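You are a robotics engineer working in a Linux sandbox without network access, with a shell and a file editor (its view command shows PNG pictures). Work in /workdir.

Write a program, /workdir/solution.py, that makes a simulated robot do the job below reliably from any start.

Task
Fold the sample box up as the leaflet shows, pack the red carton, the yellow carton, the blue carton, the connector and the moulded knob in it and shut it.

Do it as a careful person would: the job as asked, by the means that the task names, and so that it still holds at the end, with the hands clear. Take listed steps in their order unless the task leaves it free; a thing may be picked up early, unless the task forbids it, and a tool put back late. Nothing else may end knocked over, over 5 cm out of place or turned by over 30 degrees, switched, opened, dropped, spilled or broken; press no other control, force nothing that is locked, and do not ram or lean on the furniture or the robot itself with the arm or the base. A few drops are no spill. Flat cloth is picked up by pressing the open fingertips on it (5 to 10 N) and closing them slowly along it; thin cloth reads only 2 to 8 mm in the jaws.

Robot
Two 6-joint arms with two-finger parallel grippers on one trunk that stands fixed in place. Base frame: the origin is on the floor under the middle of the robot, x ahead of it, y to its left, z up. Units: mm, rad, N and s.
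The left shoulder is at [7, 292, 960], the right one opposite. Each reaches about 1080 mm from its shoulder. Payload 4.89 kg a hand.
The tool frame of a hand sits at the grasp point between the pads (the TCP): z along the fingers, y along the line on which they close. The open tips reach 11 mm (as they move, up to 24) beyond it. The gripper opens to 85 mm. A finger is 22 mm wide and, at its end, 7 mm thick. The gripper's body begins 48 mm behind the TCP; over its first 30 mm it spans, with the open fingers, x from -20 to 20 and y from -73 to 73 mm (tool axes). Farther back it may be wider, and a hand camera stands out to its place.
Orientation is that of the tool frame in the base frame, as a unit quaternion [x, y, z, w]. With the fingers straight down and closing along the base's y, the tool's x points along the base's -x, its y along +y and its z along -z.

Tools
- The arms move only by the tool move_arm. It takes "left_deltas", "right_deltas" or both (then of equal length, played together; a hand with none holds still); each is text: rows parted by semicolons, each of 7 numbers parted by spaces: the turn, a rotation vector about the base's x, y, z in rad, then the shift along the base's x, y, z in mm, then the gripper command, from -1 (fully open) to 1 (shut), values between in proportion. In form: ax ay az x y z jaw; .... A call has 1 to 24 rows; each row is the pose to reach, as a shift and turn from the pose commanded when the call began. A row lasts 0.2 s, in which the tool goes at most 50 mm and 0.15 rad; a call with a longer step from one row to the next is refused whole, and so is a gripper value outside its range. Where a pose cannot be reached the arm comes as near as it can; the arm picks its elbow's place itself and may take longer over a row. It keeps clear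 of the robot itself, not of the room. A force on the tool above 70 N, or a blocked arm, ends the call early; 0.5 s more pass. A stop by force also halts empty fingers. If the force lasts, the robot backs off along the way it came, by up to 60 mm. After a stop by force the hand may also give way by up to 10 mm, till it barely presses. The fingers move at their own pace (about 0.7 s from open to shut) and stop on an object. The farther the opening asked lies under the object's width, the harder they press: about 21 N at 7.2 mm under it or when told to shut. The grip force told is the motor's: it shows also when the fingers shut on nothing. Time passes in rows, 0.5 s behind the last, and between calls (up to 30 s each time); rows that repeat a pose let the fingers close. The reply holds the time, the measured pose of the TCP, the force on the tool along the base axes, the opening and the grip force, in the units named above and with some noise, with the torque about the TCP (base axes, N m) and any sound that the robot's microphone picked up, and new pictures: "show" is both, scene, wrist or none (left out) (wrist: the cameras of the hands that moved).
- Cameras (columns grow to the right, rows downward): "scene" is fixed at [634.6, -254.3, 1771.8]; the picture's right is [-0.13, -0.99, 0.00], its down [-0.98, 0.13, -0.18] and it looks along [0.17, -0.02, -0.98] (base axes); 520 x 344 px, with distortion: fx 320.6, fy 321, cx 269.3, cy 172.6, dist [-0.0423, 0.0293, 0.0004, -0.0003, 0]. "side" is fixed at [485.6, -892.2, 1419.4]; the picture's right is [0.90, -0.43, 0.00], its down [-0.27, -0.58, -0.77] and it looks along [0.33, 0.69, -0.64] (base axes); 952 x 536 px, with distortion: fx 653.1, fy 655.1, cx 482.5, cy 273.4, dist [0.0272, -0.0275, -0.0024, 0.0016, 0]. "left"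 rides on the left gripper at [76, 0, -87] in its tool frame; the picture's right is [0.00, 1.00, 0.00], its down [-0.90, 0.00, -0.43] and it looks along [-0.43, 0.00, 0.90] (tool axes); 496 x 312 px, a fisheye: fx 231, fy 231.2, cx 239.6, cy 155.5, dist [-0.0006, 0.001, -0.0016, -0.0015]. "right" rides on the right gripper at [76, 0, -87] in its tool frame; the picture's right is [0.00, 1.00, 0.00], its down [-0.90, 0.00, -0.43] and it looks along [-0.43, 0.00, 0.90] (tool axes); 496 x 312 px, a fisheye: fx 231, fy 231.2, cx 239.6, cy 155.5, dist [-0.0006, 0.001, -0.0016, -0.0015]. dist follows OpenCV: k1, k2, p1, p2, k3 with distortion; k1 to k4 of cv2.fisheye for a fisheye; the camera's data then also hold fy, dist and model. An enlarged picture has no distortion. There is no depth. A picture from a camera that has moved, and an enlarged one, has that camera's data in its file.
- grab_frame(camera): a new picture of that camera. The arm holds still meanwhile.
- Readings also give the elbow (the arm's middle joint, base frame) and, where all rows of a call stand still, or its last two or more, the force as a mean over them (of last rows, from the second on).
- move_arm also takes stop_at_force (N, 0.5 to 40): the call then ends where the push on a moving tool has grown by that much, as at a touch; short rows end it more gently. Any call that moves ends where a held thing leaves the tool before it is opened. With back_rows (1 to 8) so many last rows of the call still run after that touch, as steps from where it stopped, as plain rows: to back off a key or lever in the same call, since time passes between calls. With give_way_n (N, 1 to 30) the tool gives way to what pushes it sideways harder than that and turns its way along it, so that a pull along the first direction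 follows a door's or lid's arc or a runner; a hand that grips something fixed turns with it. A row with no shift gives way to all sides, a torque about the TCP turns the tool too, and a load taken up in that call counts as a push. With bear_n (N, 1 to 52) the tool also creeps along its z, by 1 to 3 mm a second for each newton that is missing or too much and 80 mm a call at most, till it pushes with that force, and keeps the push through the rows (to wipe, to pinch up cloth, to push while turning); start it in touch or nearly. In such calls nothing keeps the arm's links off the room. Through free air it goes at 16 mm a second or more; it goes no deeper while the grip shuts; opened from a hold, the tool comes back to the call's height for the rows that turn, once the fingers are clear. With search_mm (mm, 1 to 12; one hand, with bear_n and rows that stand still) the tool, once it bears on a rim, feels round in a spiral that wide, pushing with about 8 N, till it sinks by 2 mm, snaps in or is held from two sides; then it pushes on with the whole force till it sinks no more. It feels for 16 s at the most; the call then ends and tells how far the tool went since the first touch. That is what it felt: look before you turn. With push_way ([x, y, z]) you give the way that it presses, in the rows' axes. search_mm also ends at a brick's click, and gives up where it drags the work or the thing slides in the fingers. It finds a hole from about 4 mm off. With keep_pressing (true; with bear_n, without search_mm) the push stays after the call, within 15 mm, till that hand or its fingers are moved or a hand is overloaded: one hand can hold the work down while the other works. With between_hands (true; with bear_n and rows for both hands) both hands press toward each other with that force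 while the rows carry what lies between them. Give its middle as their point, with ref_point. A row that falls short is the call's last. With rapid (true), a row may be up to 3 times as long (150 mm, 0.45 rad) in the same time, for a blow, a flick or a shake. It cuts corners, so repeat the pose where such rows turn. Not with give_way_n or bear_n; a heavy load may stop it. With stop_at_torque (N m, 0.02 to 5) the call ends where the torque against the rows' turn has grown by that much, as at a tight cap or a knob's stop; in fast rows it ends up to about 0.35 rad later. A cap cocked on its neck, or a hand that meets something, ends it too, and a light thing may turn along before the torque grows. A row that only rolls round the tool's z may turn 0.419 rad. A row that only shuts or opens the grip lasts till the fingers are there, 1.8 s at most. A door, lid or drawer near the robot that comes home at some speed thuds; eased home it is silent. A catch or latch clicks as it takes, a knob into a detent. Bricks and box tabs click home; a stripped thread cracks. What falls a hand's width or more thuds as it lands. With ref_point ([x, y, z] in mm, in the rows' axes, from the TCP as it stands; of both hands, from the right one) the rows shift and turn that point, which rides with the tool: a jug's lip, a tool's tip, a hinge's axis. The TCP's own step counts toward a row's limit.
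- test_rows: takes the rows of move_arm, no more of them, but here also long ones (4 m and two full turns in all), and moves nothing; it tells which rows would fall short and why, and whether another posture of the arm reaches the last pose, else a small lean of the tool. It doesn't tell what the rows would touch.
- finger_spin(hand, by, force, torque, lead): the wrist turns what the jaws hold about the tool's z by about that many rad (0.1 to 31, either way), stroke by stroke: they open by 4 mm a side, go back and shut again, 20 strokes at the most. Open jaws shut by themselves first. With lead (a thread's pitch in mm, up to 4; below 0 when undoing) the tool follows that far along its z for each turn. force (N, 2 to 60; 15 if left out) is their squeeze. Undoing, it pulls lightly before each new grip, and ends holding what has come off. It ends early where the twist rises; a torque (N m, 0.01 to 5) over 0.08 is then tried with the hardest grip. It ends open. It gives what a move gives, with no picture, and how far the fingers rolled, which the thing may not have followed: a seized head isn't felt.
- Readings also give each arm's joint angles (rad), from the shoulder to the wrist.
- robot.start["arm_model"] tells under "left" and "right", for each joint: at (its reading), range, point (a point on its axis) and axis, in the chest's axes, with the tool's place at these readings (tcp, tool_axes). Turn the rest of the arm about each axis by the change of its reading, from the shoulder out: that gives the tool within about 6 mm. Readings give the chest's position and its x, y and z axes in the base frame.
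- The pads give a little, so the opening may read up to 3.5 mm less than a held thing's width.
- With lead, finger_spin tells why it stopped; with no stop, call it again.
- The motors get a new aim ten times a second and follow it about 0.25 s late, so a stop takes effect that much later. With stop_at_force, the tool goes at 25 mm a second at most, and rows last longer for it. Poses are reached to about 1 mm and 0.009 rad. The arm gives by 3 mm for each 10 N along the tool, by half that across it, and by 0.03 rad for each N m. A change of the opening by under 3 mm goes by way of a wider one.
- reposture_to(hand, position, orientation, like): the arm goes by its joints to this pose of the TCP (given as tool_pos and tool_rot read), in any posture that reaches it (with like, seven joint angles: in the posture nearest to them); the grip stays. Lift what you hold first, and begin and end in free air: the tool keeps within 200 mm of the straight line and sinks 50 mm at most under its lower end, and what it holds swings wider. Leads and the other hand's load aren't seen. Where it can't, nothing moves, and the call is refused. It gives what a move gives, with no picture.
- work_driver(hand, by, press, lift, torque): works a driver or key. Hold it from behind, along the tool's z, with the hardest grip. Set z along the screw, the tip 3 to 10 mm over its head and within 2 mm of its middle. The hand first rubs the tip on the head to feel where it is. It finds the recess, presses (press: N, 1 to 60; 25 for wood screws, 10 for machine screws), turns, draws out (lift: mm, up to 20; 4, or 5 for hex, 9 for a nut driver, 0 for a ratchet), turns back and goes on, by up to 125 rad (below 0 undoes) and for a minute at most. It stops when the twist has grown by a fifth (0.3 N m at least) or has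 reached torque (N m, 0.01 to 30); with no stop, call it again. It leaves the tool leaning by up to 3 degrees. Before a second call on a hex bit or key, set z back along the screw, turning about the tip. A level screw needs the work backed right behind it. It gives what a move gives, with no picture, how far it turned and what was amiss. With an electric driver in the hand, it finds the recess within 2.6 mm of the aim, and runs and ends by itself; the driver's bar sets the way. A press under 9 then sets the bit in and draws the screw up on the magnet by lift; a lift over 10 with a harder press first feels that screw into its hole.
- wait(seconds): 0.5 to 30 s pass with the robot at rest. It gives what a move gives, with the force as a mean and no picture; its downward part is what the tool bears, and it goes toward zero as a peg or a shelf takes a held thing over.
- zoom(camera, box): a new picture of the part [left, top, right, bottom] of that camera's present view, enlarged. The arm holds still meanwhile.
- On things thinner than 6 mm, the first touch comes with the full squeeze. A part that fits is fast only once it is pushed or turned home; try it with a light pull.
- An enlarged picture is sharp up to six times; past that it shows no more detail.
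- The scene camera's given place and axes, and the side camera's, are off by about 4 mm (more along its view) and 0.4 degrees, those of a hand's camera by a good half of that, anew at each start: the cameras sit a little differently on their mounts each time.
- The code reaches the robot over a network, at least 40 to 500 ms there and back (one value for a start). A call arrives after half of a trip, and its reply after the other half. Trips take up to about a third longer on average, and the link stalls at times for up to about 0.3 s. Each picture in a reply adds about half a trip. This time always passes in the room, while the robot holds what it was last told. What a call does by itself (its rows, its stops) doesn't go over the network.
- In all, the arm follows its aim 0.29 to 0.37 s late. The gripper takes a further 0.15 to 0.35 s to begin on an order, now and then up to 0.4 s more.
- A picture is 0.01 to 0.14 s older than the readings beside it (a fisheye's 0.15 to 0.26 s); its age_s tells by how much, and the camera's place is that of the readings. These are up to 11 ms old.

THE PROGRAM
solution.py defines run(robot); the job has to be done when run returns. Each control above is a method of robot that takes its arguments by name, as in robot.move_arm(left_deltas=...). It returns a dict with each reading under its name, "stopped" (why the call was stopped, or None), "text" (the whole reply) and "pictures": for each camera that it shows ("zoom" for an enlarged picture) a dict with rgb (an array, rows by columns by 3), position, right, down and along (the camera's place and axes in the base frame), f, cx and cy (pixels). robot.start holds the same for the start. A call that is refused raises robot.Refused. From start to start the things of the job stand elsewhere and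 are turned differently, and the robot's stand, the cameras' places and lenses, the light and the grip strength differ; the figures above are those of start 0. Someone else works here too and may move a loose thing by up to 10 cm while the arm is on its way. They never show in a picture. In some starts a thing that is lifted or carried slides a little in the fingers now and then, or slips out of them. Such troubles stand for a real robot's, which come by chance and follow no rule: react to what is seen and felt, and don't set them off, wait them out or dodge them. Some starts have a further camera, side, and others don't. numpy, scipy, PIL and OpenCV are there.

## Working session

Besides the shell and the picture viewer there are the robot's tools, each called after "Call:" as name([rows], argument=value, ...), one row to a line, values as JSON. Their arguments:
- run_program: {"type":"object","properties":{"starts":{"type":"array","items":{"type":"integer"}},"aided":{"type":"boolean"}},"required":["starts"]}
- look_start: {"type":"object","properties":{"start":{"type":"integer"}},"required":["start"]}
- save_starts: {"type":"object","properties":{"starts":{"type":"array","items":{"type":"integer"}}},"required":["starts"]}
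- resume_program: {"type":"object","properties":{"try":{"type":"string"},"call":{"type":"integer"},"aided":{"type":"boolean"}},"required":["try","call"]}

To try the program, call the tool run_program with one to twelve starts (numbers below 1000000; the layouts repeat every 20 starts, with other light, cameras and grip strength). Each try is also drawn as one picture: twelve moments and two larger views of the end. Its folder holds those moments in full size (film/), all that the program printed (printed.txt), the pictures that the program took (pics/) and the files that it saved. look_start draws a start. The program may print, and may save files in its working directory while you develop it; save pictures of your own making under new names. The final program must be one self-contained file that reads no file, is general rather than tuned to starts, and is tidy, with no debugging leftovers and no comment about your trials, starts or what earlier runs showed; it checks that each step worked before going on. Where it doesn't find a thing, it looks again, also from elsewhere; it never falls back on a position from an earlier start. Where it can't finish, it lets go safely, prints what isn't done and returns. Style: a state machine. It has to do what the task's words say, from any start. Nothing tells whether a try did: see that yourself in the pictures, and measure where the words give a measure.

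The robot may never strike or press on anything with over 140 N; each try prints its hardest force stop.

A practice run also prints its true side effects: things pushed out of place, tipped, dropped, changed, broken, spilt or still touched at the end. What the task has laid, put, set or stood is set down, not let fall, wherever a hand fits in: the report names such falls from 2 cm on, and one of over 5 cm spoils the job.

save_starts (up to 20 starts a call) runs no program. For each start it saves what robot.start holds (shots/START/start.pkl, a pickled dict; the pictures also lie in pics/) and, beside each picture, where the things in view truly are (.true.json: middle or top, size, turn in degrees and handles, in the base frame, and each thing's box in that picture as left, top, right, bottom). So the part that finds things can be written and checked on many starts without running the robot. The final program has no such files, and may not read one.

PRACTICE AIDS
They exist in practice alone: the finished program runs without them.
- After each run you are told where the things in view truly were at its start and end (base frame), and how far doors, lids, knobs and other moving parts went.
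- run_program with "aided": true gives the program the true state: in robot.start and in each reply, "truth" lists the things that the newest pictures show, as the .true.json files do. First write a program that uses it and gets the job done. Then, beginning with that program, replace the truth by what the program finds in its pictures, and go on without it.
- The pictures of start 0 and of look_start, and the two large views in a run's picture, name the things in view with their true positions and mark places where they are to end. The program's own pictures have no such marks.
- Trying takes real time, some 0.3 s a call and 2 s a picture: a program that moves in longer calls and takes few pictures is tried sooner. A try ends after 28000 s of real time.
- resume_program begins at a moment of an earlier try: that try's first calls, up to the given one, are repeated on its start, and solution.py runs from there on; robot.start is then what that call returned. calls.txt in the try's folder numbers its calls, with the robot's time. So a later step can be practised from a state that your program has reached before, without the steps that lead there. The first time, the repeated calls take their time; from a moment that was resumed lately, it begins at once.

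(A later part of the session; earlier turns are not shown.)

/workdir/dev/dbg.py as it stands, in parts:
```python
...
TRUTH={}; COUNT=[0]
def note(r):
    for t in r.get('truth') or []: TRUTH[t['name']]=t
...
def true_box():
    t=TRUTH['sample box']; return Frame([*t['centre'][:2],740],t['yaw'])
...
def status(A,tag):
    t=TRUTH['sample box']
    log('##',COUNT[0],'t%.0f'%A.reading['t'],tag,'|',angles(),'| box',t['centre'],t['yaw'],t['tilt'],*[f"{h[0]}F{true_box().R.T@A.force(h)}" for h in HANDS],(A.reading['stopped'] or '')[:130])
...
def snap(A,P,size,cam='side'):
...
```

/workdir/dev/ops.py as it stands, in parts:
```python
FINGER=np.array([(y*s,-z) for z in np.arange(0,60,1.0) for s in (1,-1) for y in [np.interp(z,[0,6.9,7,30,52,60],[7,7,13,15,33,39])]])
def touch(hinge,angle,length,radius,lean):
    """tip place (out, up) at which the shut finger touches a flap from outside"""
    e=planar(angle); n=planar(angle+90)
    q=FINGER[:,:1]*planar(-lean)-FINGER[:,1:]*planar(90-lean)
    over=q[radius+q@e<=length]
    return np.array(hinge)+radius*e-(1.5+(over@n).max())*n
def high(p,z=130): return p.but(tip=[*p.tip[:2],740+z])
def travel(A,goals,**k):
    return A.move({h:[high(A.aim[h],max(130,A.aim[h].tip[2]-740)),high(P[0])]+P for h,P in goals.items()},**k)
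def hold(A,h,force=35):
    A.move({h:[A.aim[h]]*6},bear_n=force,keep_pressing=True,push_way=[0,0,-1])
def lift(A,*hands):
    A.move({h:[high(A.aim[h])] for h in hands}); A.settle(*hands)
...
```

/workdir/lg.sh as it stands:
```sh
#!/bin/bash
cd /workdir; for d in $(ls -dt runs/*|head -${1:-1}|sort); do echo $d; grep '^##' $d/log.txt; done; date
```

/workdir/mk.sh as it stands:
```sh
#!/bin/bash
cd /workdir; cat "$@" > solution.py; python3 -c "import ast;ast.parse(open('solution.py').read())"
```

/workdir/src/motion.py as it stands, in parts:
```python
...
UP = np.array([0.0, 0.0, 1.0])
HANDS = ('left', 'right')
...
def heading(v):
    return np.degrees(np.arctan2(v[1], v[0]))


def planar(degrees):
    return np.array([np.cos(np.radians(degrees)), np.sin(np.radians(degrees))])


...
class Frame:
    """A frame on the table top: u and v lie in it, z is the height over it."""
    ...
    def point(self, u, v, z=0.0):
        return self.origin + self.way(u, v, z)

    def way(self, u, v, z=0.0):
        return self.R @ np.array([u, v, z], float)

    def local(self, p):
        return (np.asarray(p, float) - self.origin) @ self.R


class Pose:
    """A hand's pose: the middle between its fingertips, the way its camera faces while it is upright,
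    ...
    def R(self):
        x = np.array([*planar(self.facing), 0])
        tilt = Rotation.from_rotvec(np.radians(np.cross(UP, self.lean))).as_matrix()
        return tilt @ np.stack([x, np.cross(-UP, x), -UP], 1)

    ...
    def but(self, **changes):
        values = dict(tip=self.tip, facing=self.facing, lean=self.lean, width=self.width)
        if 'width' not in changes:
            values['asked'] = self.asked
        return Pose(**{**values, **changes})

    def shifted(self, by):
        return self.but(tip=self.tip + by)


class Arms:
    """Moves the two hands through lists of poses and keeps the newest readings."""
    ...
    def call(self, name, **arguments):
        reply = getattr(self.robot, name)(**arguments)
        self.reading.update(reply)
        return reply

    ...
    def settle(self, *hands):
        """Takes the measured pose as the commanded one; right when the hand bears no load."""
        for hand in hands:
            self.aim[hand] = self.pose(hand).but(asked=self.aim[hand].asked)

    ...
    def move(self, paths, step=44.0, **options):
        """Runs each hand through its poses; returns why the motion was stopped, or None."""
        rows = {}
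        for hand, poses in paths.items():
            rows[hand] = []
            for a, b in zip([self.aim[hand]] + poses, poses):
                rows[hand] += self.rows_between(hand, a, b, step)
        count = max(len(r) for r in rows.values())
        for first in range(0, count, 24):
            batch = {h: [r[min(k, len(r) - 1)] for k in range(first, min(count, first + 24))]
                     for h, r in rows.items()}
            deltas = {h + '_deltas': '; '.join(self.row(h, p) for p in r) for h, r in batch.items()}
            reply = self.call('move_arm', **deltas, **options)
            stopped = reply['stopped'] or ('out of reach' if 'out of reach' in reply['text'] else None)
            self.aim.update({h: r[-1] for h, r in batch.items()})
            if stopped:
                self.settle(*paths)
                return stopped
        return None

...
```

View /workdir/runs/024_start8/pics/117_zoom.png

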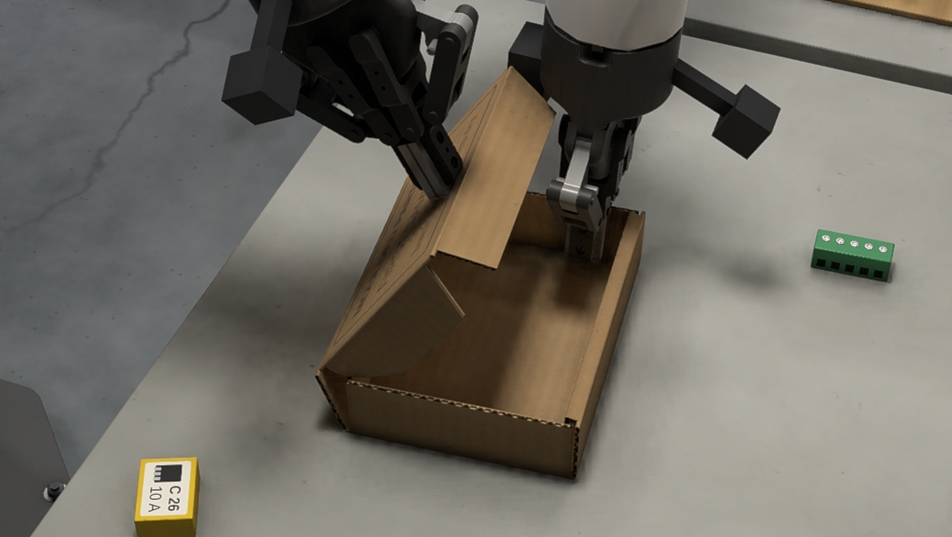

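View /workdir/runs/024_start8/film.png

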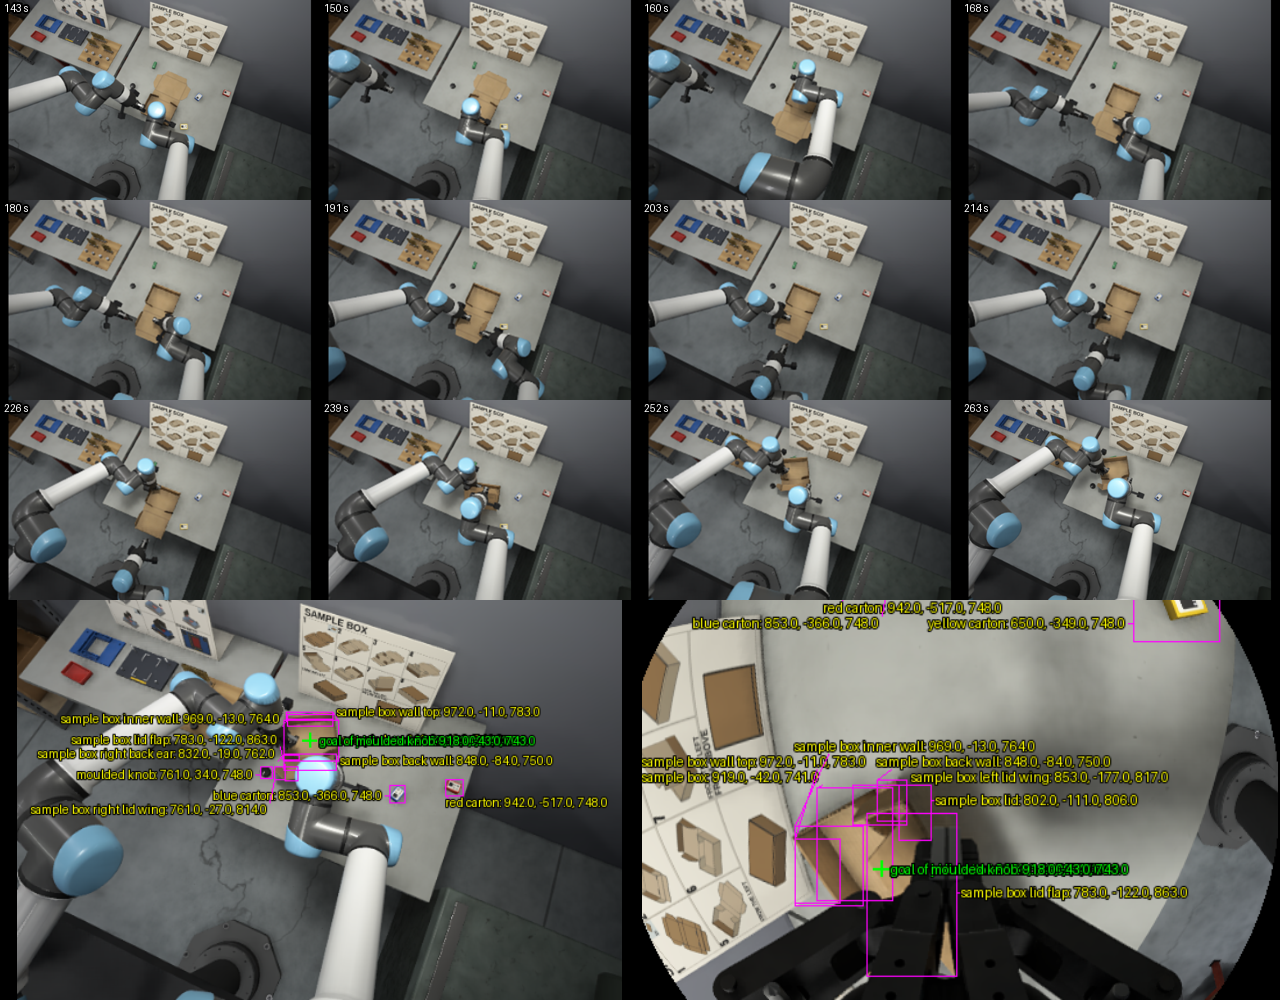

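```bash
cd /workdir && cat >> dev/dbg.py <<'E'
def beta():
    B=true_box(); t=TRUTH.get('sample box lid')
    if not t: return 0
    q=B.local(t['pivot']); return np.degrees(np.arctan2(q[2]-1.5,q[1]-64))
E
cat > dev/e14.py <<'E'
def run(robot):
    A=Arms(robot); note(robot.start); B=Frame([757,-172,740],90); h='left'; o='right'
    G=lambda z:Pose(B.point(0,-67,z),B.yaw+90,B.way(0,-20))
    out=B.way(0,1); H=B.point(10,64); facing=heading(B.way(1,0))
    P=lambda q,lean=0,w=0,asked=None:Pose(H+out*q[0]+UP*q[1],facing,out*lean,w,asked)
    A.move({o:[Pose([560,-400,900],-90)]})
    travel(A,{o:[G(60)],h:[P((190,40),50)]}); A.settle(*HANDS)
    A.move({o:[G(49)]}); hold(A,o,35); status(A,'holding')
    up=[(touch((0,1.5),a,163,np.interp(a,[0,45],[148,150]),l),l) for a,l in zip(np.linspace(0,90,10),np.linspace(50,50,10))]
    low=up[0][0][1]-4
    A.move({h:[P((190,low),50),P((up[0][0][0],low),50)]})
    for k in (2,4,6,8,10):
        A.move({h:[P(*x) for x in up[k-2:k]]}); status(A,'up%d b%.0f'%(k*10-10,beta()))
    for rng in ((10,20),(30,40),(50,60),(68,),(74,),(80,),(85,)):
        A.move({h:[P(touch((0,44),90+a,118,np.interp(a,[0,60],[105,85]),l),l) for a in rng for l in [np.interp(a,[0,70],[50,35])]]},step=12,stop_at_force=15 if rng[0]>60 else None); status(A,'lid %d b%.0f'%(rng[-1],beta()))
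        if rng[0] in(74,): snap(A,B.point(0,0,50),300)
    A.move({o:[A.aim[o].shifted(UP*15+B.way(0,-15))]}); status(A,'holder off b%.0f'%beta())
    A.move({h:[P(touch((0,44),180,118,85,35),35).shifted(-UP*5)]},step=5,stop_at_force=25); status(A,'down b%.0f'%beta())
    A.call('wait',seconds=3); status(A,'held b%.0f'%beta())
    snap(A,B.point(0,0,50),300)
    lift(A,h); status(A,'lifted b%.0f'%beta())
    A.call('wait',seconds=3); status(A,'free b%.0f'%beta())
    snap(A,B.point(0,0,50),300)
E
sed -i "s/reply = self.call('move_arm', \*\*deltas, \*\*options)/reply = self.call('move_arm', **deltas, **{k: v for k, v in options.items() if v is not None})/" src/motion.py
./mk.sh src/motion.py dev/dbg.py dev/ops.py dev/e14.py
```

```text
(no output)
```

Call:
resume_program(try="023_start8", call=76, aided=true)

```text
start 8: the program ran to its end; ended at 254 s after 26 calls; force stops 0; side effects: none; picture: runs/025_start8/film.png
truly, at the start (base frame, mm): sample box middle [744.0, -184.0, 741.0], turned -94.0 degrees; red carton middle [942.0, -517.0, 748.0], turned -93.0 degrees; sample box inside top [745.0, -184.0, 743.0], turned -94.0 degrees; yellow carton middle [650.0, -349.0, 748.0], turned -66.0 degrees; blue carton middle [853.0, -366.0, 748.0], turned -17.0 degrees; connector middle [943.0, -33.0, 748.0], turned 4.0 degrees; moulded knob middle [761.0, 34.0, 748.0], turned 83.0 degrees; sample box left front ear middle [665.0, -71.0, 741.0], turned to -0.0 degrees (shut 90.0, open 0.0); sample box right front ear middle [650.0, -285.0, 741.0], turned to -0.0 degrees (shut 90.0, open 0.0); sample box left side middle [752.0, -77.0, 741.0], turned to 0.0 degrees (shut 90.0, open 0.0); sample box inner wall middle [612.0, -175.0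, 741.0], turned to 0.0 degrees (shut 90.0, open 0.0); sample box wall top middle [635.0, -176.0, 741.0], turned to -0.0 degrees (shut 90.0, open 0.0); sample box right side middle [736.0, -291.0, 741.0], turned to 0.0 degrees (shut 90.0, open 0.0); sample box front wall middle [659.0, -178.0, 741.0], turned to -0.0 degrees (shut 90.0, open 0.0); sample box right back ear middle [820.0, -297.0, 741.0], turned to 0.0 degrees (shut 90.0, open 0.0); sample box left back ear middle [835.0, -84.0, 741.0], turned to 0.0 degrees (shut 90.0, open 0.0)
truly, at the end (base frame, mm): sample box middle [1004.0, -186.0, 742.0], turned 88.0 degrees; red carton middle [942.0, -517.0, 748.0], turned -93.0 degrees; sample box inside top [1002.0, -186.0, 743.0], turned 88.0 degrees; yellow carton middle [650.0, -349.0, 748.0], turned -66.0 degrees; blue carton middle [853.0, -366.0, 748.0], turned -17.0 degrees; connector middle [943.0, -33.0, 748.0], turned 4.0 degrees; moulded knob middle [761.0, 34.0, 748.0], turned 83.0 degrees; sample box lid flap middle [780.0, -179.0, 758.0], turned to 88.4 degrees (shut 90.0, open 0.0); sample box left lid wing middle [834.0, -264.0, 757.0], turned to 84.6 degrees (shut 90.0, open 0.0); sample box lid middle [839.0, -181.0, 742.0], turned to 0.2 degrees (shut 90.0, open 0.0); sample box right lid wing middle [840.0, -96.0, 757.0], turned to 81.5 degrees (shut 90.0, open 0.0); sample box back wall middle [919.0, -183.0, 742.0], turned to -0.1 degrees (shut 90.0, open 0.0); sample box left back ear middle [937.0, -248.0, 762.0], turned to 79.7 degrees (shut 90.0, open 0.0); sample box right back ear middle [941.0, -120.0, 762.0], turned to 80.5 degrees (shut 90.0, open 0.0); sample box left side middle [1001.0, -273.0, 762.0], turned to 88.6 degrees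 (shut 90.0, open 0.0); sample box right side middle [1007.0, -99.0, 762.0], turned to 88.6 degrees (shut 90.0, open 0.0)
truly, parts that move: sample box left front ear turns from 90 (shut) to 0 (open) degrees: -0 at the start, -0 to -0 on the way, -0 at the end; sample box right front ear turns from 90 (shut) to 0 (open) degrees: -0 at the start, -0 to -0 on the way, -0 at the end; sample box left side turns from 90 (shut) to 0 (open) degrees: 0 at the start, 0 to 88.6 on the way, 88.6 at the end; sample box inner wall turns from 90 (shut) to 0 (open) degrees: 0 at the start, 0 to 100.6 on the way, 100.6 at the end; sample box wall top turns from 90 (shut) to 0 (open) degrees: -0 at the start, -0 to 78.2 on the way, 78.2 at the end; sample box right side turns from 90 (shut) to 0 (open) degrees: 0 at the start, 0 to 88.6 on the way, 88.6 at the end; sample box front wall turns from 90 (shut) to 0 (open) degrees: -0 at the start, -0 to 89.4 on the way, 89.4 at the end; sample box right back ear turns from 90 (shut) to 0 (open) degrees: 0 at the start, 0 to 80.5 on the way, 80.5 at the end
```

```bash
cd /workdir && ./lg.sh; grep -i -E "heard|click|reach|meet" $(ls -dt runs/*|head -1)/log.txt|cut -c1-300; ls $(ls -dt runs/*|head -1)/pics
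```

```text
runs/025_start8
## 4 t224 holding | Ls89 Rs89 LB80 RB80 fw89 wt78 iw101 tk88 Lw85 Rw82 | box [757.0, -172.0, 742.0] 90.0 0 lF[-1.  -0.1  0.7] rF[0.4 0.2 0.3] 
## 6 t228 up10 b18 | Ls89 Rs89 LB80 RB80 fw89 wt78 iw101 tk88 Lw85 Rw82 | box [758.0, -172.0, 747.0] 91.0 5 lF[ 0.9  0.4 -0.7] rF[ 0.5  0.6 -0.6] 
## 7 t229 up30 b53 | Ls89 Rs89 LB80 RB80 fw89 wt78 iw101 tk88 Lw85 Rw82 | box [764.0, -172.0, 759.0] 90.0 16 lF[-0.6  0.4 -0.7] rF[-0.2 -0.8 -0.1] 
## 8 t230 up50 b69 | Ls89 Rs89 LB80 RB80 fw89 wt78 iw101 tk88 Lw85 Rw82 | box [781.0, -173.0, 770.0] 90.0 27 lF[-0.9 -0.  -0.1] rF[-1.2 -0.  -0.4] 
## 9 t231 up70 b76 | Ls89 Rs89 LB80 RB80 fw89 wt78 iw101 tk88 Lw85 Rw82 | box [812.0, -173.0, 777.0] 90.0 34 lF[ 1.  -0.3  0.5] rF[-0.2 -1.2 -0.1] 
## 10 t233 up90 b79 | Ls89 Rs89 LB80 RB80 fw89 wt78 iw101 tk88 Lw85 Rw82 | box [860.0, -174.0, 779.0] 90.0 37 lF[-0.7  0.2  0.2] rF[ 0.2 -0.3  0. ] 
## 11 t234 lid 20 b76 | Ls89 Rs89 LB80 RB80 fw89 wt78 iw101 tk88 Lw85 Rw82 | box [904.0, -175.0, 777.0] 89.0 34 lF[-0.9 -0.6 -0.9] rF[-0.7  0.1 -0.1] 
## 12 t236 lid 40 b69 | Ls89 Rs89 LB80 RB80 fw89 wt78 iw101 lid2 tk88 Lw85 Rw82 | box [943.0, -182.0, 770.0] 87.0 27 lF[0.7 0.9 0.1] rF[-0.1 -0.8  0.3] 
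## 13 t238 lid 60 b62 | Ls89 Rs89 LB80 RB80 fw89 wt78 iw101 tk88 Lw85 Rw82 | box [972.0, -183.0, 764.0] 87.0 21 lF[-0.7 -0.  -0.6] rF[-0.2  0.1 -0.2] 
## 14 t239 lid 68 b57 | Ls89 Rs89 LB80 RB80 fw89 wt78 iw101 tk88 Lw85 Rw82 | box [983.0, -184.0, 761.0] 87.0 18 lF[ 0.7 -0.6  0.2] rF[-0.6 -0.3 -0.2] 
## 15 t240 lid 74 b54 | Ls89 Rs89 LB80 RB80 fw89 wt78 iw101 tk83 Lw85 Rw82 | box [988.0, -185.0, 760.0] 87.0 17 lF[-0.1  0.4  0.1] rF[ 0.3 -0.5  0.3] 
## 18 t242 lid 80 b38 | Ls89 Rs89 LB80 RB80 fw89 wt78 iw101 lid2 tk82 Lw85 Rw82 | box [998.0, -186.0, 753.0] 87.0 10 lF[ 0.3  0.5 -0.2] rF[-0.3  0.5 -0.1] 
## 19 t243 lid 85 b33 | Ls89 Rs89 LB80 RB80 fw89 wt78 iw101 lid2 tk85 Lw85 Rw82 | box [1000.0, -186.0, 751.0] 87.0 9 lF[0.2 1.3 0.5] rF[ 0.4 -0.4  0.7] 
## 20 t244 holder off b31 | Ls89 Rs89 LB80 RB80 fw89 wt78 iw101 tk85 Lw85 Rw82 | box [1000.0, -186.0, 750.0] 87.0 8 lF[-0.6  0.6 -0.5] rF[-0.2 -0.  -0.3] 
## 21 t245 down b23 | Ls89 Rs89 LB80 RB80 fw89 wt78 iw101 tk89 Lw85 Rw82 | box [1003.0, -185.0, 748.0] 87.0 5 lF[-0.8  0.6  0. ] rF[-0.5 -0.   0. ] 
## 22 t249 held b23 | Ls89 Rs89 LB80 RB80 fw89 wt78 iw101 tk89 Lw85 Rw82 | box [1003.0, -185.0, 748.0] 87.0 5 lF[0.4 0.4 0. ] rF[ 1.   0.2 -0.4] 
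## 24 t250 lifted b-1 | Ls89 Rs89 LB80 RB80 fw89 wt78 iw101 tk88 Lw85 Rw82 | box [1004.0, -186.0, 742.0] 88.0 0 lF[ 0.2  0.1 -0.5] rF[-0.8  0.2  0.9] 
## 25 t254 free b-1 | Ls89 Rs89 LB80 RB80 fw89 wt78 iw101 tk88 Lw85 Rw82 | box [1004.0, -186.0, 742.0] 88.0 0 lF[ 1.  -0.5  0.2] rF[ 0.1 -0.3  0.8] 
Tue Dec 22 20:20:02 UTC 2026
2 move t 222.1 l p[ 525.5 -160.1  871.1] F[-0.2  1.   0.2] w0.2 q6 -30 r p[ 793.6 -196.6  874.9] F[ 0.8  0.  -0.4] w0.2 q6 -5  right hand out of reach, approached as far as the arm can: row 13 (row 13: the arm would meet the other arm; short by 14.0 mm and 0.07 rad)
3 move t 223.2 r p[ 794.9 -196.2  872.5] F[ 0.  -0.1 -0.5] w0.2 q6 -5  right hand out of reach, approached as far as the arm can: row 1 (row 1: the arm would meet the other arm; short by 29.0 mm and 0.052 rad)
4 move t 224.2 r p[ 795.3 -196.2  871.2] F[-0.2  0.4  0.3] w0.2 q6 -5  right hand out of reach, approached as far as the arm can: row 1 (row 1: the arm would meet the robot's body; short by 0.0 mm and 0.0 rad)
126_side.json
126_side.png
127_zoom.json
127_zoom.png
133_zoom.json
133_zoom.png
137_zoom.json
137_zoom.png
```

```bash
cd /workdir
cat > dev/e14.py <<'E'
def run(robot):
    A=Arms(robot); note(robot.start); B=Frame([757,-172,740],90); h='left'; o='right'
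    G=lambda z:Pose(B.point(10,-67,z),B.yaw+90,B.way(0,-20))
    out=B.way(0,1); H=B.point(45,64); az=B.way(*planar(40))
    def P(a,r,L,hinge,lean):
        pose=Pose(H,heading(az),az*lean); R=pose.R
        pts=np.array([(x,y*s,z) for y,z in FINGER for x in (-11,11) for s in (1,)])@R.T
        q=np.stack([pts@out,pts[:,2]],1); e,n=planar(a),planar(a+90)
        over=q[r+q@e<=L]; t=np.array(hinge)+r*e-(1.5+(over@n).max())*n
        return pose.but(tip=H+out*t[0]+UP*t[1])
    up=[P(a,np.interp(a,[0,45],[146,146]),163,(0,1.5),np.interp(a,[0,90],[62,55])) for a in np.linspace(0,90,10)]
    pre=up[0].shifted(out*45-UP*4)
    A.move({o:[Pose([560,-400,900],-90)]})
    if travel(A,{o:[G(60)],h:[high(pre,60)]}): return
    A.settle(*HANDS)
    A.move({o:[G(49)]}); hold(A,o,35); status(A,'holding')
    if A.move({h:[pre,up[0].shifted(-UP*4)]}): return
    for k in (2,4,6,8,10):
        A.move({h:up[k-2:k]}); status(A,'up%d b%.0f'%(k*10-10,beta()))
    Q=lambda a:P(90+a,np.interp(a,[0,60],[103,90]),118,(0,44),np.interp(a,[0,70],[55,35]))
    for rng in ((10,20),(30,40),(50,60),(68,),(74,),(80,),(85,)):
        A.move({h:[Q(a) for a in rng]},step=12,stop_at_force=15 if rng[0]>60 else None); status(A,'lid %d b%.0f'%(rng[-1],beta()))
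        if rng[0] in(74,): snap(A,B.point(0,0,50),300)
    A.move({o:[A.aim[o].shifted(UP*15+B.way(0,-15))]}); status(A,'holder off b%.0f'%beta())
    A.move({h:[Q(90).shifted(-UP*5)]},step=5,stop_at_force=25); status(A,'down b%.0f'%beta())
    A.call('wait',seconds=3); status(A,'held b%.0f'%beta())
    snap(A,B.point(0,0,50),300)
    lift(A,h); status(A,'lifted b%.0f'%beta())
    A.call('wait',seconds=3); status(A,'free b%.0f'%beta())
    snap(A,B.point(0,0,50),300)
E
./mk.sh src/motion.py dev/dbg.py dev/ops.py dev/e14.py
```

```text
(no output)
```

Call:
resume_program(try="023_start8", call=76, aided=true)

```text
start 8: the program ran to its end; ended at 257 s after 26 calls; force stops 0; side effects: sb box front is still touched; sb box lid is still touched; picture: runs/026_start8/film.png
truly, at the start (base frame, mm): sample box middle [744.0, -184.0, 741.0], turned -94.0 degrees; red carton middle [942.0, -517.0, 748.0], turned -93.0 degrees; sample box inside top [745.0, -184.0, 743.0], turned -94.0 degrees; yellow carton middle [650.0, -349.0, 748.0], turned -66.0 degrees; blue carton middle [853.0, -366.0, 748.0], turned -17.0 degrees; connector middle [943.0, -33.0, 748.0], turned 4.0 degrees; moulded knob middle [761.0, 34.0, 748.0], turned 83.0 degrees; sample box left front ear middle [665.0, -71.0, 741.0], turned to -0.0 degrees (shut 90.0, open 0.0); sample box right front ear middle [650.0, -285.0, 741.0], turned to -0.0 degrees (shut 90.0, open 0.0); sample box left side middle [752.0, -77.0, 741.0], turned to 0.0 degrees (shut 90.0, open 0.0); sample box inner wall middle [612.0, -175.0, 741.0], turned to 0.0 degrees (shut 90.0, open 0.0); sample box wall top middle [635.0, -176.0, 741.0], turned to -0.0 degrees (shut 90.0, open 0.0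); sample box right side middle [736.0, -291.0, 741.0], turned to 0.0 degrees (shut 90.0, open 0.0); sample box front wall middle [659.0, -178.0, 741.0], turned to -0.0 degrees (shut 90.0, open 0.0); sample box right back ear middle [820.0, -297.0, 741.0], turned to 0.0 degrees (shut 90.0, open 0.0); sample box left back ear middle [835.0, -84.0, 741.0], turned to 0.0 degrees (shut 90.0, open 0.0)
truly, at the end (base frame, mm): sample box middle [764.0, -170.0, 741.0], turned 87.0 degrees; red carton middle [942.0, -517.0, 748.0], turned -93.0 degrees; sample box inside top [762.0, -170.0, 743.0], turned 87.0 degrees; yellow carton middle [650.0, -349.0, 748.0], turned -66.0 degrees; blue carton middle [853.0, -366.0, 748.0], turned -17.0 degrees; connector middle [943.0, -33.0, 748.0], turned 4.0 degrees; moulded knob middle [761.0, 34.0, 748.0], turned 83.0 degrees; sample box wall top middle [825.0, -173.0, 782.0], turned to 92.2 degrees (shut 90.0, open 0.0); sample box front wall middle [828.0, -173.0, 762.0], turned to 89.3 degrees (shut 90.0, open 0.0); sample box inner wall middle [821.0, -173.0, 762.0], turned to 86.8 degrees (shut 90.0, open 0.0); sample box lid flap middle [788.0, -172.0, 852.0], turned to 88.6 degrees (shut 90.0, open 0.0); sample box left front ear middle [822.0, -234.0, 762.0], turned to 89.5 degrees (shut 90.0, open 0.0); sample box right lid wing middle [751.0, -86.0, 814.0], turned to 84.3 degrees (shut 90.0, open 0.0); sample box lid middle [734.0, -169.0, 823.0], turned to 57.7 degrees (shut 90.0, open 0.0); sample box right side middle [768.0, -84.0, 762.0], turned to 89.3 degrees (shut 90.0, open 0.0); sample box left side middle [760.0, -257.0, 762.0], turned to 89.3 degrees (shut 90.0, open 0.0)
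truly, parts that move: sample box left front ear turns from 90 (shut) to 0 (open) degrees: -0 at the start, -0 to 89.5 on the way, 89.5 at the end; sample box right front ear turns from 90 (shut) to 0 (open) degrees: -0 at the start, -0 to -0 on the way, -0 at the end; sample box left side turns from 90 (shut) to 0 (open) degrees: 0 at the start, 0 to 89.3 on the way, 89.3 at the end; sample box inner wall turns from 90 (shut) to 0 (open) degrees: 0 at the start, 0 to 100.6 on the way, 86.8 at the end; sample box wall top turns from 90 (shut) to 0 (open) degrees: -0 at the start, -0 to 93.5 on the way, 92.2 at the end; sample box right side turns from 90 (shut) to 0 (open) degrees: 0 at the start, 0 to 89.3 on the way, 89.3 at the end; sample box front wall turns from 90 (shut) to 0 (open) degrees: -0 at the start, -0 to 90.7 on the way, 89.3 at the end; sample box right back ear turns from 90 (shut) to 0 (open) degrees: 0 at the start, 0 to 99.8 on the way, 96.5 at the end
```

```bash
cd /workdir && sed -i 's/grep .^##. \$d\/log.txt/grep "^##" $d\/log.txt | sed -E "s\/Ls8[89] Rs8[89] \/\/; s\/fw(89|90) \/\/"; grep -iE "heard|reach|meet" $d\/log.txt | sed -E "s\/ [lr] p.*q6 -?[0-9]+\/\/" | cut -c1-220/' lg.sh; ./lg.sh; ls $(ls -dt runs/*|head -1)/pics
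```

```text
runs/026_start8
## 4 t226 holding | LB80 RB80 wt78 iw101 tk88 Lw85 Rw82 | box [757.0, -172.0, 744.0] 90.0 2 lF[-0.1  1.  -0.4] rF[-0.6 -2.3 33.6] 
## 6 t230 up10 b10 | LB80 RB80 wt78 iw101 tk88 Lw85 Rw82 | box [757.0, -172.0, 744.0] 91.0 2 lF[1.1 1.8 0.3] rF[-0.3 -2.  34.8] 
## 7 t231 up30 b31 | LB80 RB80 fw91 wt78 iw100 bw12 lid9 tk88 Lw85 Rw82 | box [757.0, -172.0, 747.0] 91.0 5 lF[ 1.   0.8 -1. ] rF[-0.2 -5.5 34.3] 
## 8 t232 up50 b52 | LB80 RB80 fw91 wt79 iw100 bw12 lid15 tk88 Lw85 Rw82 | box [756.0, -173.0, 750.0] 91.0 8 lF[ 1.  -0.3 -0.4] rF[ 0.4 -9.  32.5] 
## 9 t234 up70 b57 | LB80 RB81 fw91 wt79 iw100 bw12 lid38 tk88 Lw85 Rw82 | box [756.0, -173.0, 752.0] 91.0 10 lF[-0.3  0.9 -1.1] rF[  0.1 -10.3  33.8] 
## 10 t235 up90 b72 | LB80 RB86 fw91 wt79 iw100 bw12 lid36 tk88 Lw85 Rw82 | box [755.0, -173.0, 751.0] 91.0 8 lF[-1.2  1.1 -0.2] rF[-0.7 -6.1 34.4] 
## 11 t236 lid 20 b84 | LB80 RB88 wt79 iw100 bw12 lid36 tk88 Lw85 Rw82 | box [754.0, -173.0, 749.0] 91.0 7 lF[ 0.   0.8 -0.3] rF[-0.4 -3.8 34. ] 
## 12 t238 lid 40 b94 | LB80 RB90 wt79 iw100 bw12 lid36 tk88 Lw85 Rw82 | box [754.0, -172.0, 747.0] 91.0 6 lF[-0.5  0.2  1.8] rF[-0.4 -0.5 34.3] 
## 13 t240 lid 60 b95 | LB80 RB90 wt79 iw100 bw91 lid57 tk88 Lw85 Rw86 | box [754.0, -172.0, 748.0] 91.0 6 lF[-0.6  1.1  1.9] rF[-0.2 -1.8 35.6] 
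## 14 t241 lid 68 b95 | LB80 RB90 wt79 iw100 bw91 lid66 tk88 Lw85 Rw86 | box [754.0, -172.0, 748.0] 91.0 6 lF[0.8 1.4 1.5] rF[-0.1 -3.2 34.2] 
## 15 t242 lid 74 b95 | LB80 RB90 wt79 iw100 bw91 lid71 tk94 Lw85 Rw86 | box [754.0, -172.0, 748.0] 91.0 6 lF[-1.   2.1  2.1] rF[ 0.  -3.3 34.4] 
## 18 t244 lid 80 b94 | LF90 LB80 RB90 wt81 iw98 bw91 lid73 tk95 Lw85 Rw86 | box [754.0, -172.0, 747.0] 91.0 5 lF[ 1.4  8.3 13.5] rF[-0.2 -0.7 34.4] 
## 19 t245 lid 85 b93 | LF90 LB80 RB98 wt83 iw96 bw91 lid73 tk95 Lw85 Rw86 | box [755.0, -172.0, 746.0] 90.0 4 lF[ 3.7 15.2 24.7] rF[-0.7 -2.2 33.7] 
## 20 t246 holder off b91 | LF90 LB80 RB100 wt84 iw95 bw91 lid73 tk95 Lw85 Rw86 | box [761.0, -171.0, 741.0] 89.0 0 lF[ 2.5  7.6 20.9] rF[ 0.3 -0.2 -0.1] 
## 21 t248 down b90 | LF90 LB80 RB99 wt89 iw91 bw91 lid73 tk95 Lw85 Rw86 | box [763.0, -172.0, 741.0] 89.0 0 lF[ 2.  11.4 39. ] rF[-0.2 -0.2 -0.1] 
## 22 t252 held b91 | LF90 LB80 RB96 wt93 iw87 bw91 lid74 tk94 Lw85 Rw87 | box [763.0, -172.0, 741.0] 89.0 0 lF[ 3.1 10.3 39. ] rF[-0.6  0.2  0.5] 
## 24 t253 lifted b79 | LF90 LB80 RB96 wt92 iw87 bw91 lid58 tk89 Lw85 Rw84 | box [764.0, -170.0, 742.0] 87.0 0 lF[-0.1 -0.2  0.8] rF[-0.1 -0.5  0.8] 
## 25 t257 free b79 | LF90 LB80 RB96 wt92 iw87 bw91 lid58 tk89 Lw85 Rw84 | box [764.0, -170.0, 741.0] 87.0 0 lF[0.6 0.3 0.6] rF[0.  1.4 1.9] 
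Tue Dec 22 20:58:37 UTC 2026
126_side.json
126_side.png
127_zoom.json
127_zoom.png
134_zoom.json
134_zoom.png
137_zoom.json
137_zoom.png
```

```bash
cd /workdir && cat > dev/mont.py <<'E'
import sys,cv2,numpy as np
out,cols,scale=sys.argv[1],int(sys.argv[2]),float(sys.argv[3])
ims=[cv2.imread(f) for f in sys.argv[4:]]
h,w=ims[0].shape[:2]; h=int(h*scale); w=int(w*scale)
ims=[cv2.resize(i,(w,h),interpolation=cv2.INTER_AREA if scale<1 else cv2.INTER_CUBIC) for i in ims]
while len(ims)%cols: ims.append(np.zeros_like(ims[0]))
cv2.imwrite(out,np.vstack([np.hstack(ims[i:i+cols]) for i in range(0,len(ims),cols)]))
E
python3 dev/mont.py pics/m.png 2 0.75 runs/026_start8/pics/*zoom.png
```

```text
(no output)
```

View /workdir/pics/m.png

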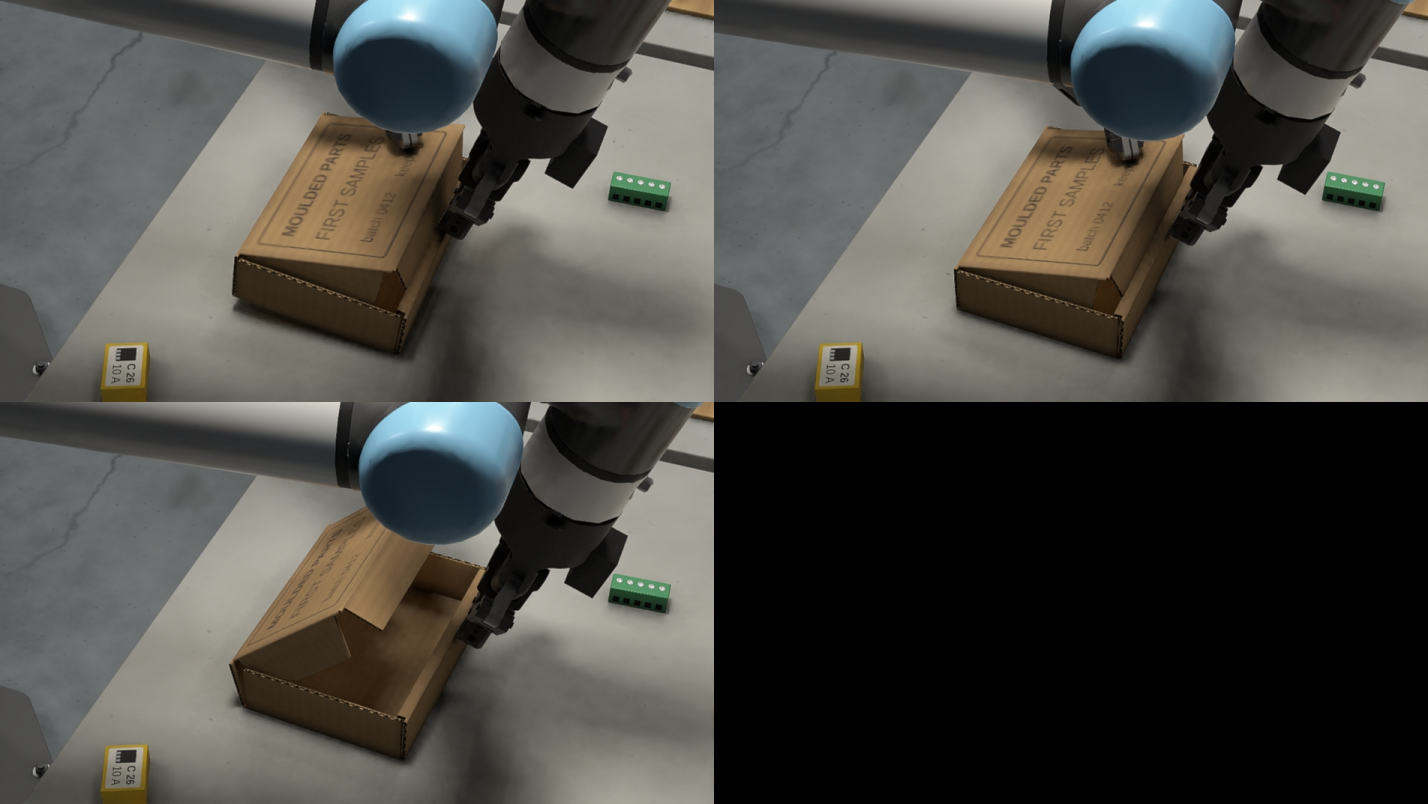

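```bash
cd /workdir && python3 - <<'E'
s=open('dev/e14.py').read()
s=s.replace("G=lambda z:Pose(B.point(10,-67,z),B.yaw+90,B.way(0,-20))","G=lambda z:Pose(B.point(10,-62.5,z),B.yaw+90,B.way(0,-8))")
s=s.replace("A.move({o:[G(49)]}); hold(A,o,35)","A.move({o:[G(47)]}); hold(A,o,40)")
s=s.replace("""    for k in (2,4,6,8,10):
        A.move({h:up[k-2:k]}); status(A,'up%d b%.0f'%(k*10-10,beta()))""","""    for k in (5,10):
        A.move({h:up[k-5:k]}); status(A,'up%d b%.0f'%(k*10-10,beta()))""")
s=s.replace("for rng in ((10,20),(30,40),(50,60),(68,),(74,),(80,),(85,)):","for rng in ((10,20,30,40),(50,60),(68,),(74,),(80,)):")
s=s.replace("if rng[0] in(74,)","if rng[0] in(80,)")
s=s.replace("A.aim[o].shifted(UP*15+B.way(0,-15))","A.aim[o].shifted(UP*9),A.aim[o].shifted(UP*15+B.way(0,-30))")
open('dev/e14.py','w').write(s)
E
./mk.sh src/motion.py dev/dbg.py dev/ops.py dev/e14.py
```

```text
(no output)
```

Call:
resume_program(try="023_start8", call=76, aided=true)

```text
start 8: the program ran to its end; ended at 255 s after 21 calls; force stops 1, the hardest at 80 N; side effects: none; picture: runs/027_start8/film.png
truly, at the start (base frame, mm): sample box middle [744.0, -184.0, 741.0], turned -94.0 degrees; red carton middle [942.0, -517.0, 748.0], turned -93.0 degrees; sample box inside top [745.0, -184.0, 743.0], turned -94.0 degrees; yellow carton middle [650.0, -349.0, 748.0], turned -66.0 degrees; blue carton middle [853.0, -366.0, 748.0], turned -17.0 degrees; connector middle [943.0, -33.0, 748.0], turned 4.0 degrees; moulded knob middle [761.0, 34.0, 748.0], turned 83.0 degrees; sample box left front ear middle [665.0, -71.0, 741.0], turned to -0.0 degrees (shut 90.0, open 0.0); sample box right front ear middle [650.0, -285.0, 741.0], turned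 to -0.0 degrees (shut 90.0, open 0.0); sample box left side middle [752.0, -77.0, 741.0], turned to 0.0 degrees (shut 90.0, open 0.0); sample box inner wall middle [612.0, -175.0, 741.0], turned to 0.0 degrees (shut 90.0, open 0.0); sample box wall top middle [635.0, -176.0, 741.0], turned to -0.0 degrees (shut 90.0, open 0.0); sample box right side middle [736.0, -291.0, 741.0], turned to 0.0 degrees (shut 90.0, open 0.0); sample box front wall middle [659.0, -178.0, 741.0], turned to -0.0 degrees (shut 90.0, open 0.0); sample box right back ear middle [820.0, -297.0, 741.0], turned to 0.0 degrees (shut 90.0, open 0.0); sample box left back ear middle [835.0, -84.0, 741.0], turned to 0.0 degrees (shut 90.0, open 0.0)
truly, at the end (base frame, mm): sample box middle [896.0, -235.0, 741.0], turned 54.0 degrees; red carton middle [942.0, -517.0, 748.0], turned -93.0 degrees; sample box inside top [895.0, -234.0, 743.0], turned 54.0 degrees; yellow carton middle [650.0, -349.0, 748.0], turned -66.0 degrees; blue carton middle [853.0, -366.0, 748.0], turned -17.0 degrees; connector middle [943.0, -33.0, 748.0], turned 4.0 degrees; moulded knob middle [761.0, 34.0, 748.0], turned 83.0 degrees; sample box lid flap middle [749.0, -126.0, 838.0], turned to 85.0 degrees (shut 90.0, open 0.0); sample box right back ear middle [882.0, -145.0, 762.0], turned to 80.7 degrees (shut 90.0, open 0.0); sample box back wall middle [828.0, -184.0, 744.0], turned to 7.8 degrees (shut 90.0, open 0.0); sample box right lid wing middle [833.0, -83.0, 799.0], turned to 81.4 degrees (shut 90.0, open 0.0); sample box lid middle [776.0, -146.0, 786.0], turned to 33.8 degrees (shut 90.0, open 0.0); sample box right side middle [948.0, -165.0, 762.0], turned to 89.5 degrees (shut 90.0, open 0.0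); sample box left back ear middle [806.0, -247.0, 762.0], turned to 79.9 degrees (shut 90.0, open 0.0); sample box wall top middle [945.0, -271.0, 782.0], turned to 93.4 degrees (shut 90.0, open 0.0); sample box left lid wing middle [733.0, -218.0, 799.0], turned to 84.1 degrees (shut 90.0, open 0.0)
truly, parts that move: sample box left front ear turns from 90 (shut) to 0 (open) degrees: -0 at the start, -0 to -0 on the way, -0 at the end; sample box right front ear turns from 90 (shut) to 0 (open) degrees: -0 at the start, -0 to -0 on the way, -0 at the end; sample box left side turns from 90 (shut) to 0 (open) degrees: 0 at the start, 0 to 89.6 on the way, 89.5 at the end; sample box inner wall turns from 90 (shut) to 0 (open) degrees: 0 at the start, 0 to 100.6 on the way, 85.6 at the end; sample box wall top turns from 90 (shut) to 0 (open) degrees: -0 at the start, -0 to 93.4 on the way, 93.4 at the end; sample box right side turns from 90 (shut) to 0 (open) degrees: 0 at the start, 0 to 89.6 on the way, 89.5 at the end; sample box front wall turns from 90 (shut) to 0 (open) degrees: -0 at the start, -0 to 90.8 on the way, 89.3 at the end; sample box right back ear turns from 90 (shut) to 0 (open) degrees: 0 at the start, 0 to 86.9 on the way, 80.7 at the end
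```

```bash
cd /workdir && ./lg.sh; python3 dev/mont.py pics/m.png 2 0.75 $(ls -dt runs/*|head -1)/pics/*zoom.png
```

```text
runs/027_start8
## 4 t226 holding | LB80 RB80 wt86 iw93 tk88 Lw85 Rw82 | box [757.0, -172.0, 745.0] 91.0 3 lF[-0.6  0.1  0.7] rF[-0.8  1.6 39.4] 
## 6 t230 up40 b45 | LB80 RB80 fw91 wt90 iw90 lid12 tk88 Lw85 Rw82 | box [758.0, -172.0, 751.0] 91.0 9 lF[ 0.5  1.2 -0.2] rF[-0.9 -5.6 38.2] 
## 7 t232 up90 b54 | LB80 RB81 fw91 wt91 iw88 lid72 tk88 Lw85 Rw82 | box [757.0, -172.0, 753.0] 91.0 10 lF[-0.1  0.9 -0.2] rF[-1.5 -5.2 40.8] 
## 8 t234 lid 40 b70 | Ls90 Rs90 LB80 RB87 fw91 wt93 iw86 lid87 tk89 Lw85 Rw82 | box [760.0, -172.0, 762.0] 90.0 19 lF[ 4.6 36.6 59. ] rF[ -1.2 -20.5  37.6] 
## 9 t236 lid 60 b71 | Ls90 Rs90 LB80 RB87 wt93 iw86 lid86 tk89 Lw85 Rw82 | box [761.0, -172.0, 763.0] 90.0 20 lF[1.9 3.3 7.3] rF[0.3 1.4 8. ] stopped in row 2 (left hand): the force on the tool passed its limit at 80 N (the readings are from after the stop); the commanded
## 10 t237 lid 68 b63 | Ls90 Rs90 LB80 RB82 wt93 iw86 lid86 tk89 Lw85 Rw82 | box [777.0, -173.0, 757.0] 86.0 14 lF[0.5 0.9 0.4] rF[-1.1 -2.2  2.8] stopped in row 3 (left hand): the force on the tool changed by as much as was asked; the commanded pose now lies on the row's line
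## 11 t241 lid 74 b-1 | Ls90 Rs90 LB80 RB81 wt93 iw86 bw8 lid39 tk90 Lw84 Rw81 | box [885.0, -225.0, 751.0] 55.0 8 lF[0.6 0.5 0.6] rF[ 0.3  0.5 -0.3] 
## 12 t242 lid 80 b-1 | Ls90 Rs90 LB80 RB81 wt93 iw86 bw8 lid33 tk95 Lw84 Rw81 | box [891.0, -231.0, 751.0] 54.0 8 lF[0.  1.5 0.6] rF[-0.6  0.7  0.1] 
## 15 t244 holder off b-1 | Ls90 Rs90 LB80 RB81 wt93 iw86 bw8 lid33 tk95 Lw84 Rw81 | box [892.0, -231.0, 751.0] 54.0 8 lF[0.3 0.5 0.5] rF[-0.7  0.8  0. ] 
## 16 t246 down b-1 | Ls90 Rs90 LB80 RB81 wt93 iw86 bw8 lid30 tk91 Lw84 Rw81 | box [902.0, -243.0, 766.0] 52.0 17 lF[-0.4 -0.2  0.8] rF[ 0.3 -0.4 -0.5] 
## 17 t250 held b-1 | Ls90 Rs90 LB80 RB81 wt93 iw86 bw8 lid30 tk90 Lw84 Rw81 | box [902.0, -243.0, 766.0] 52.0 17 lF[0.6 0.2 0.4] rF[-1.5 -0.2  0.5] 
## 19 t251 lifted b8 | Ls90 Rs90 LB80 RB81 wt93 iw86 bw8 lid34 tk85 Lw84 Rw81 | box [896.0, -235.0, 741.0] 54.0 0 lF[ 0.1 -0.1 -0.4] rF[-0.4 -0.4  0. ] 
## 20 t255 free b8 | Ls90 Rs90 LB80 RB81 wt93 iw86 bw8 lid34 tk85 Lw84 Rw81 | box [896.0, -235.0, 741.0] 54.0 0 lF[-0.2  0.4 -0.3] rF[ 0.6 -0.9  0.2] 
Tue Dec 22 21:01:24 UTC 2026
```

View /workdir/pics/m.png

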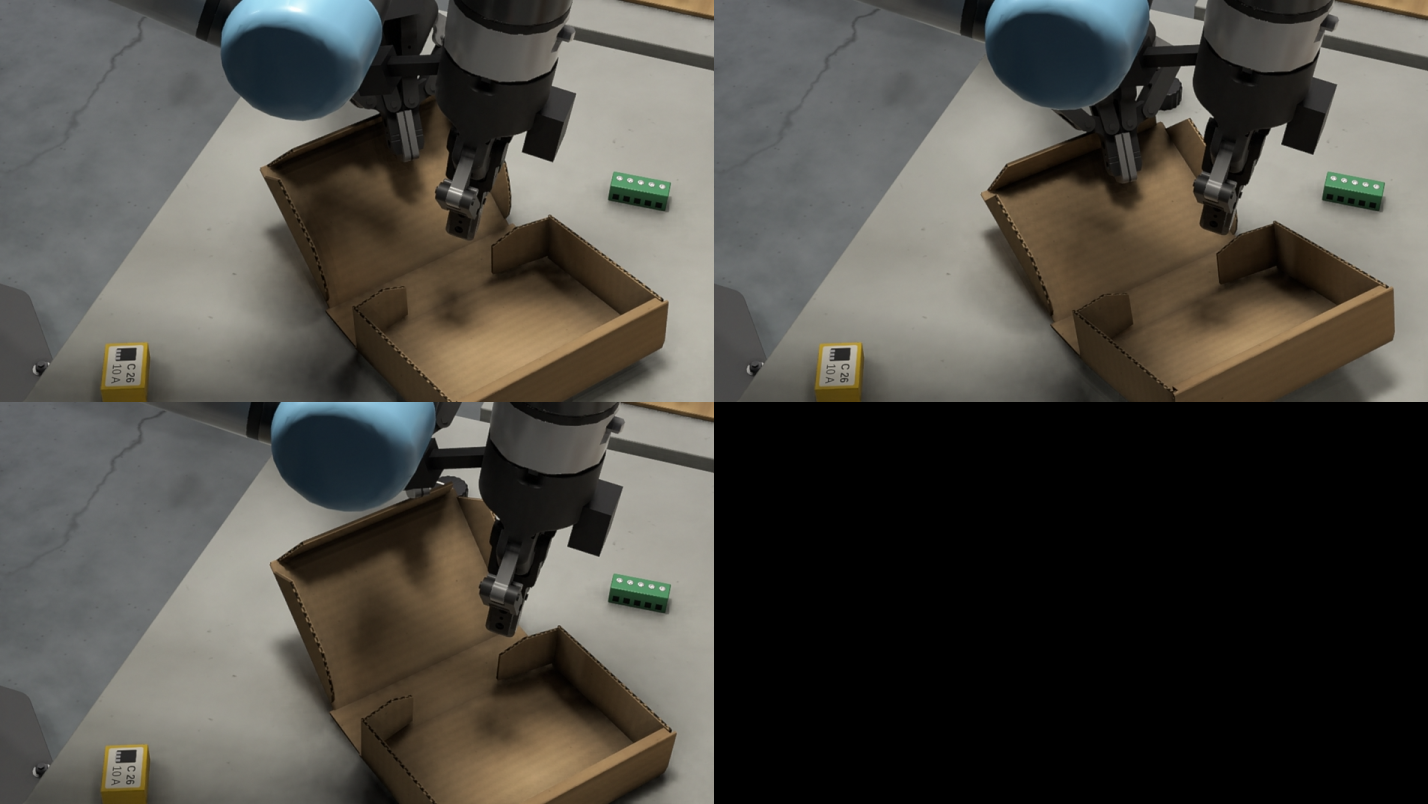

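```bash
cd /workdir
cat > dev/e15.py <<'E'
def run(robot):
    A=Arms(robot); note(robot.start); B=Frame([761,-171,740],89); h='left'; o='right'
    G=lambda rear,z:Pose(B.point(-10,rear-11,z),B.yaw+90,B.way(0,-15))
    A.move({h:[A.aim[h].shifted(UP*2.5)],o:[G(-72,50)]}); A.settle(o); status(A,'ready')
    for rear in (-62,-57,-53,-49):
        A.move({o:[G(rear,49.5)]},step=4); status(A,'push %d b%.0f'%(rear,beta()))
    A.move({h:[A.aim[h].shifted(-UP*7)]},step=3,stop_at_force=15); status(A,'in b%.0f'%beta())
    snap(A,B.point(0,0,50),300)
    A.move({o:[G(-85,55)]}); status(A,'holder off b%.0f'%beta())
    for k in range(3):
        r=A.move({h:[A.aim[h].shifted(-UP*9)]},step=5,stop_at_force=25); status(A,'down b%.0f'%beta())
        if r: break
    A.call('wait',seconds=2); status(A,'held b%.0f'%beta())
    snap(A,B.point(0,0,50),300)
    lift(A,h,o); status(A,'lifted b%.0f'%beta())
    A.call('wait',seconds=10); status(A,'free b%.0f'%beta())
    snap(A,B.point(0,0,50),300)
E
./mk.sh src/motion.py dev/dbg.py dev/ops.py dev/e15.py
```

```text
(no output)
```

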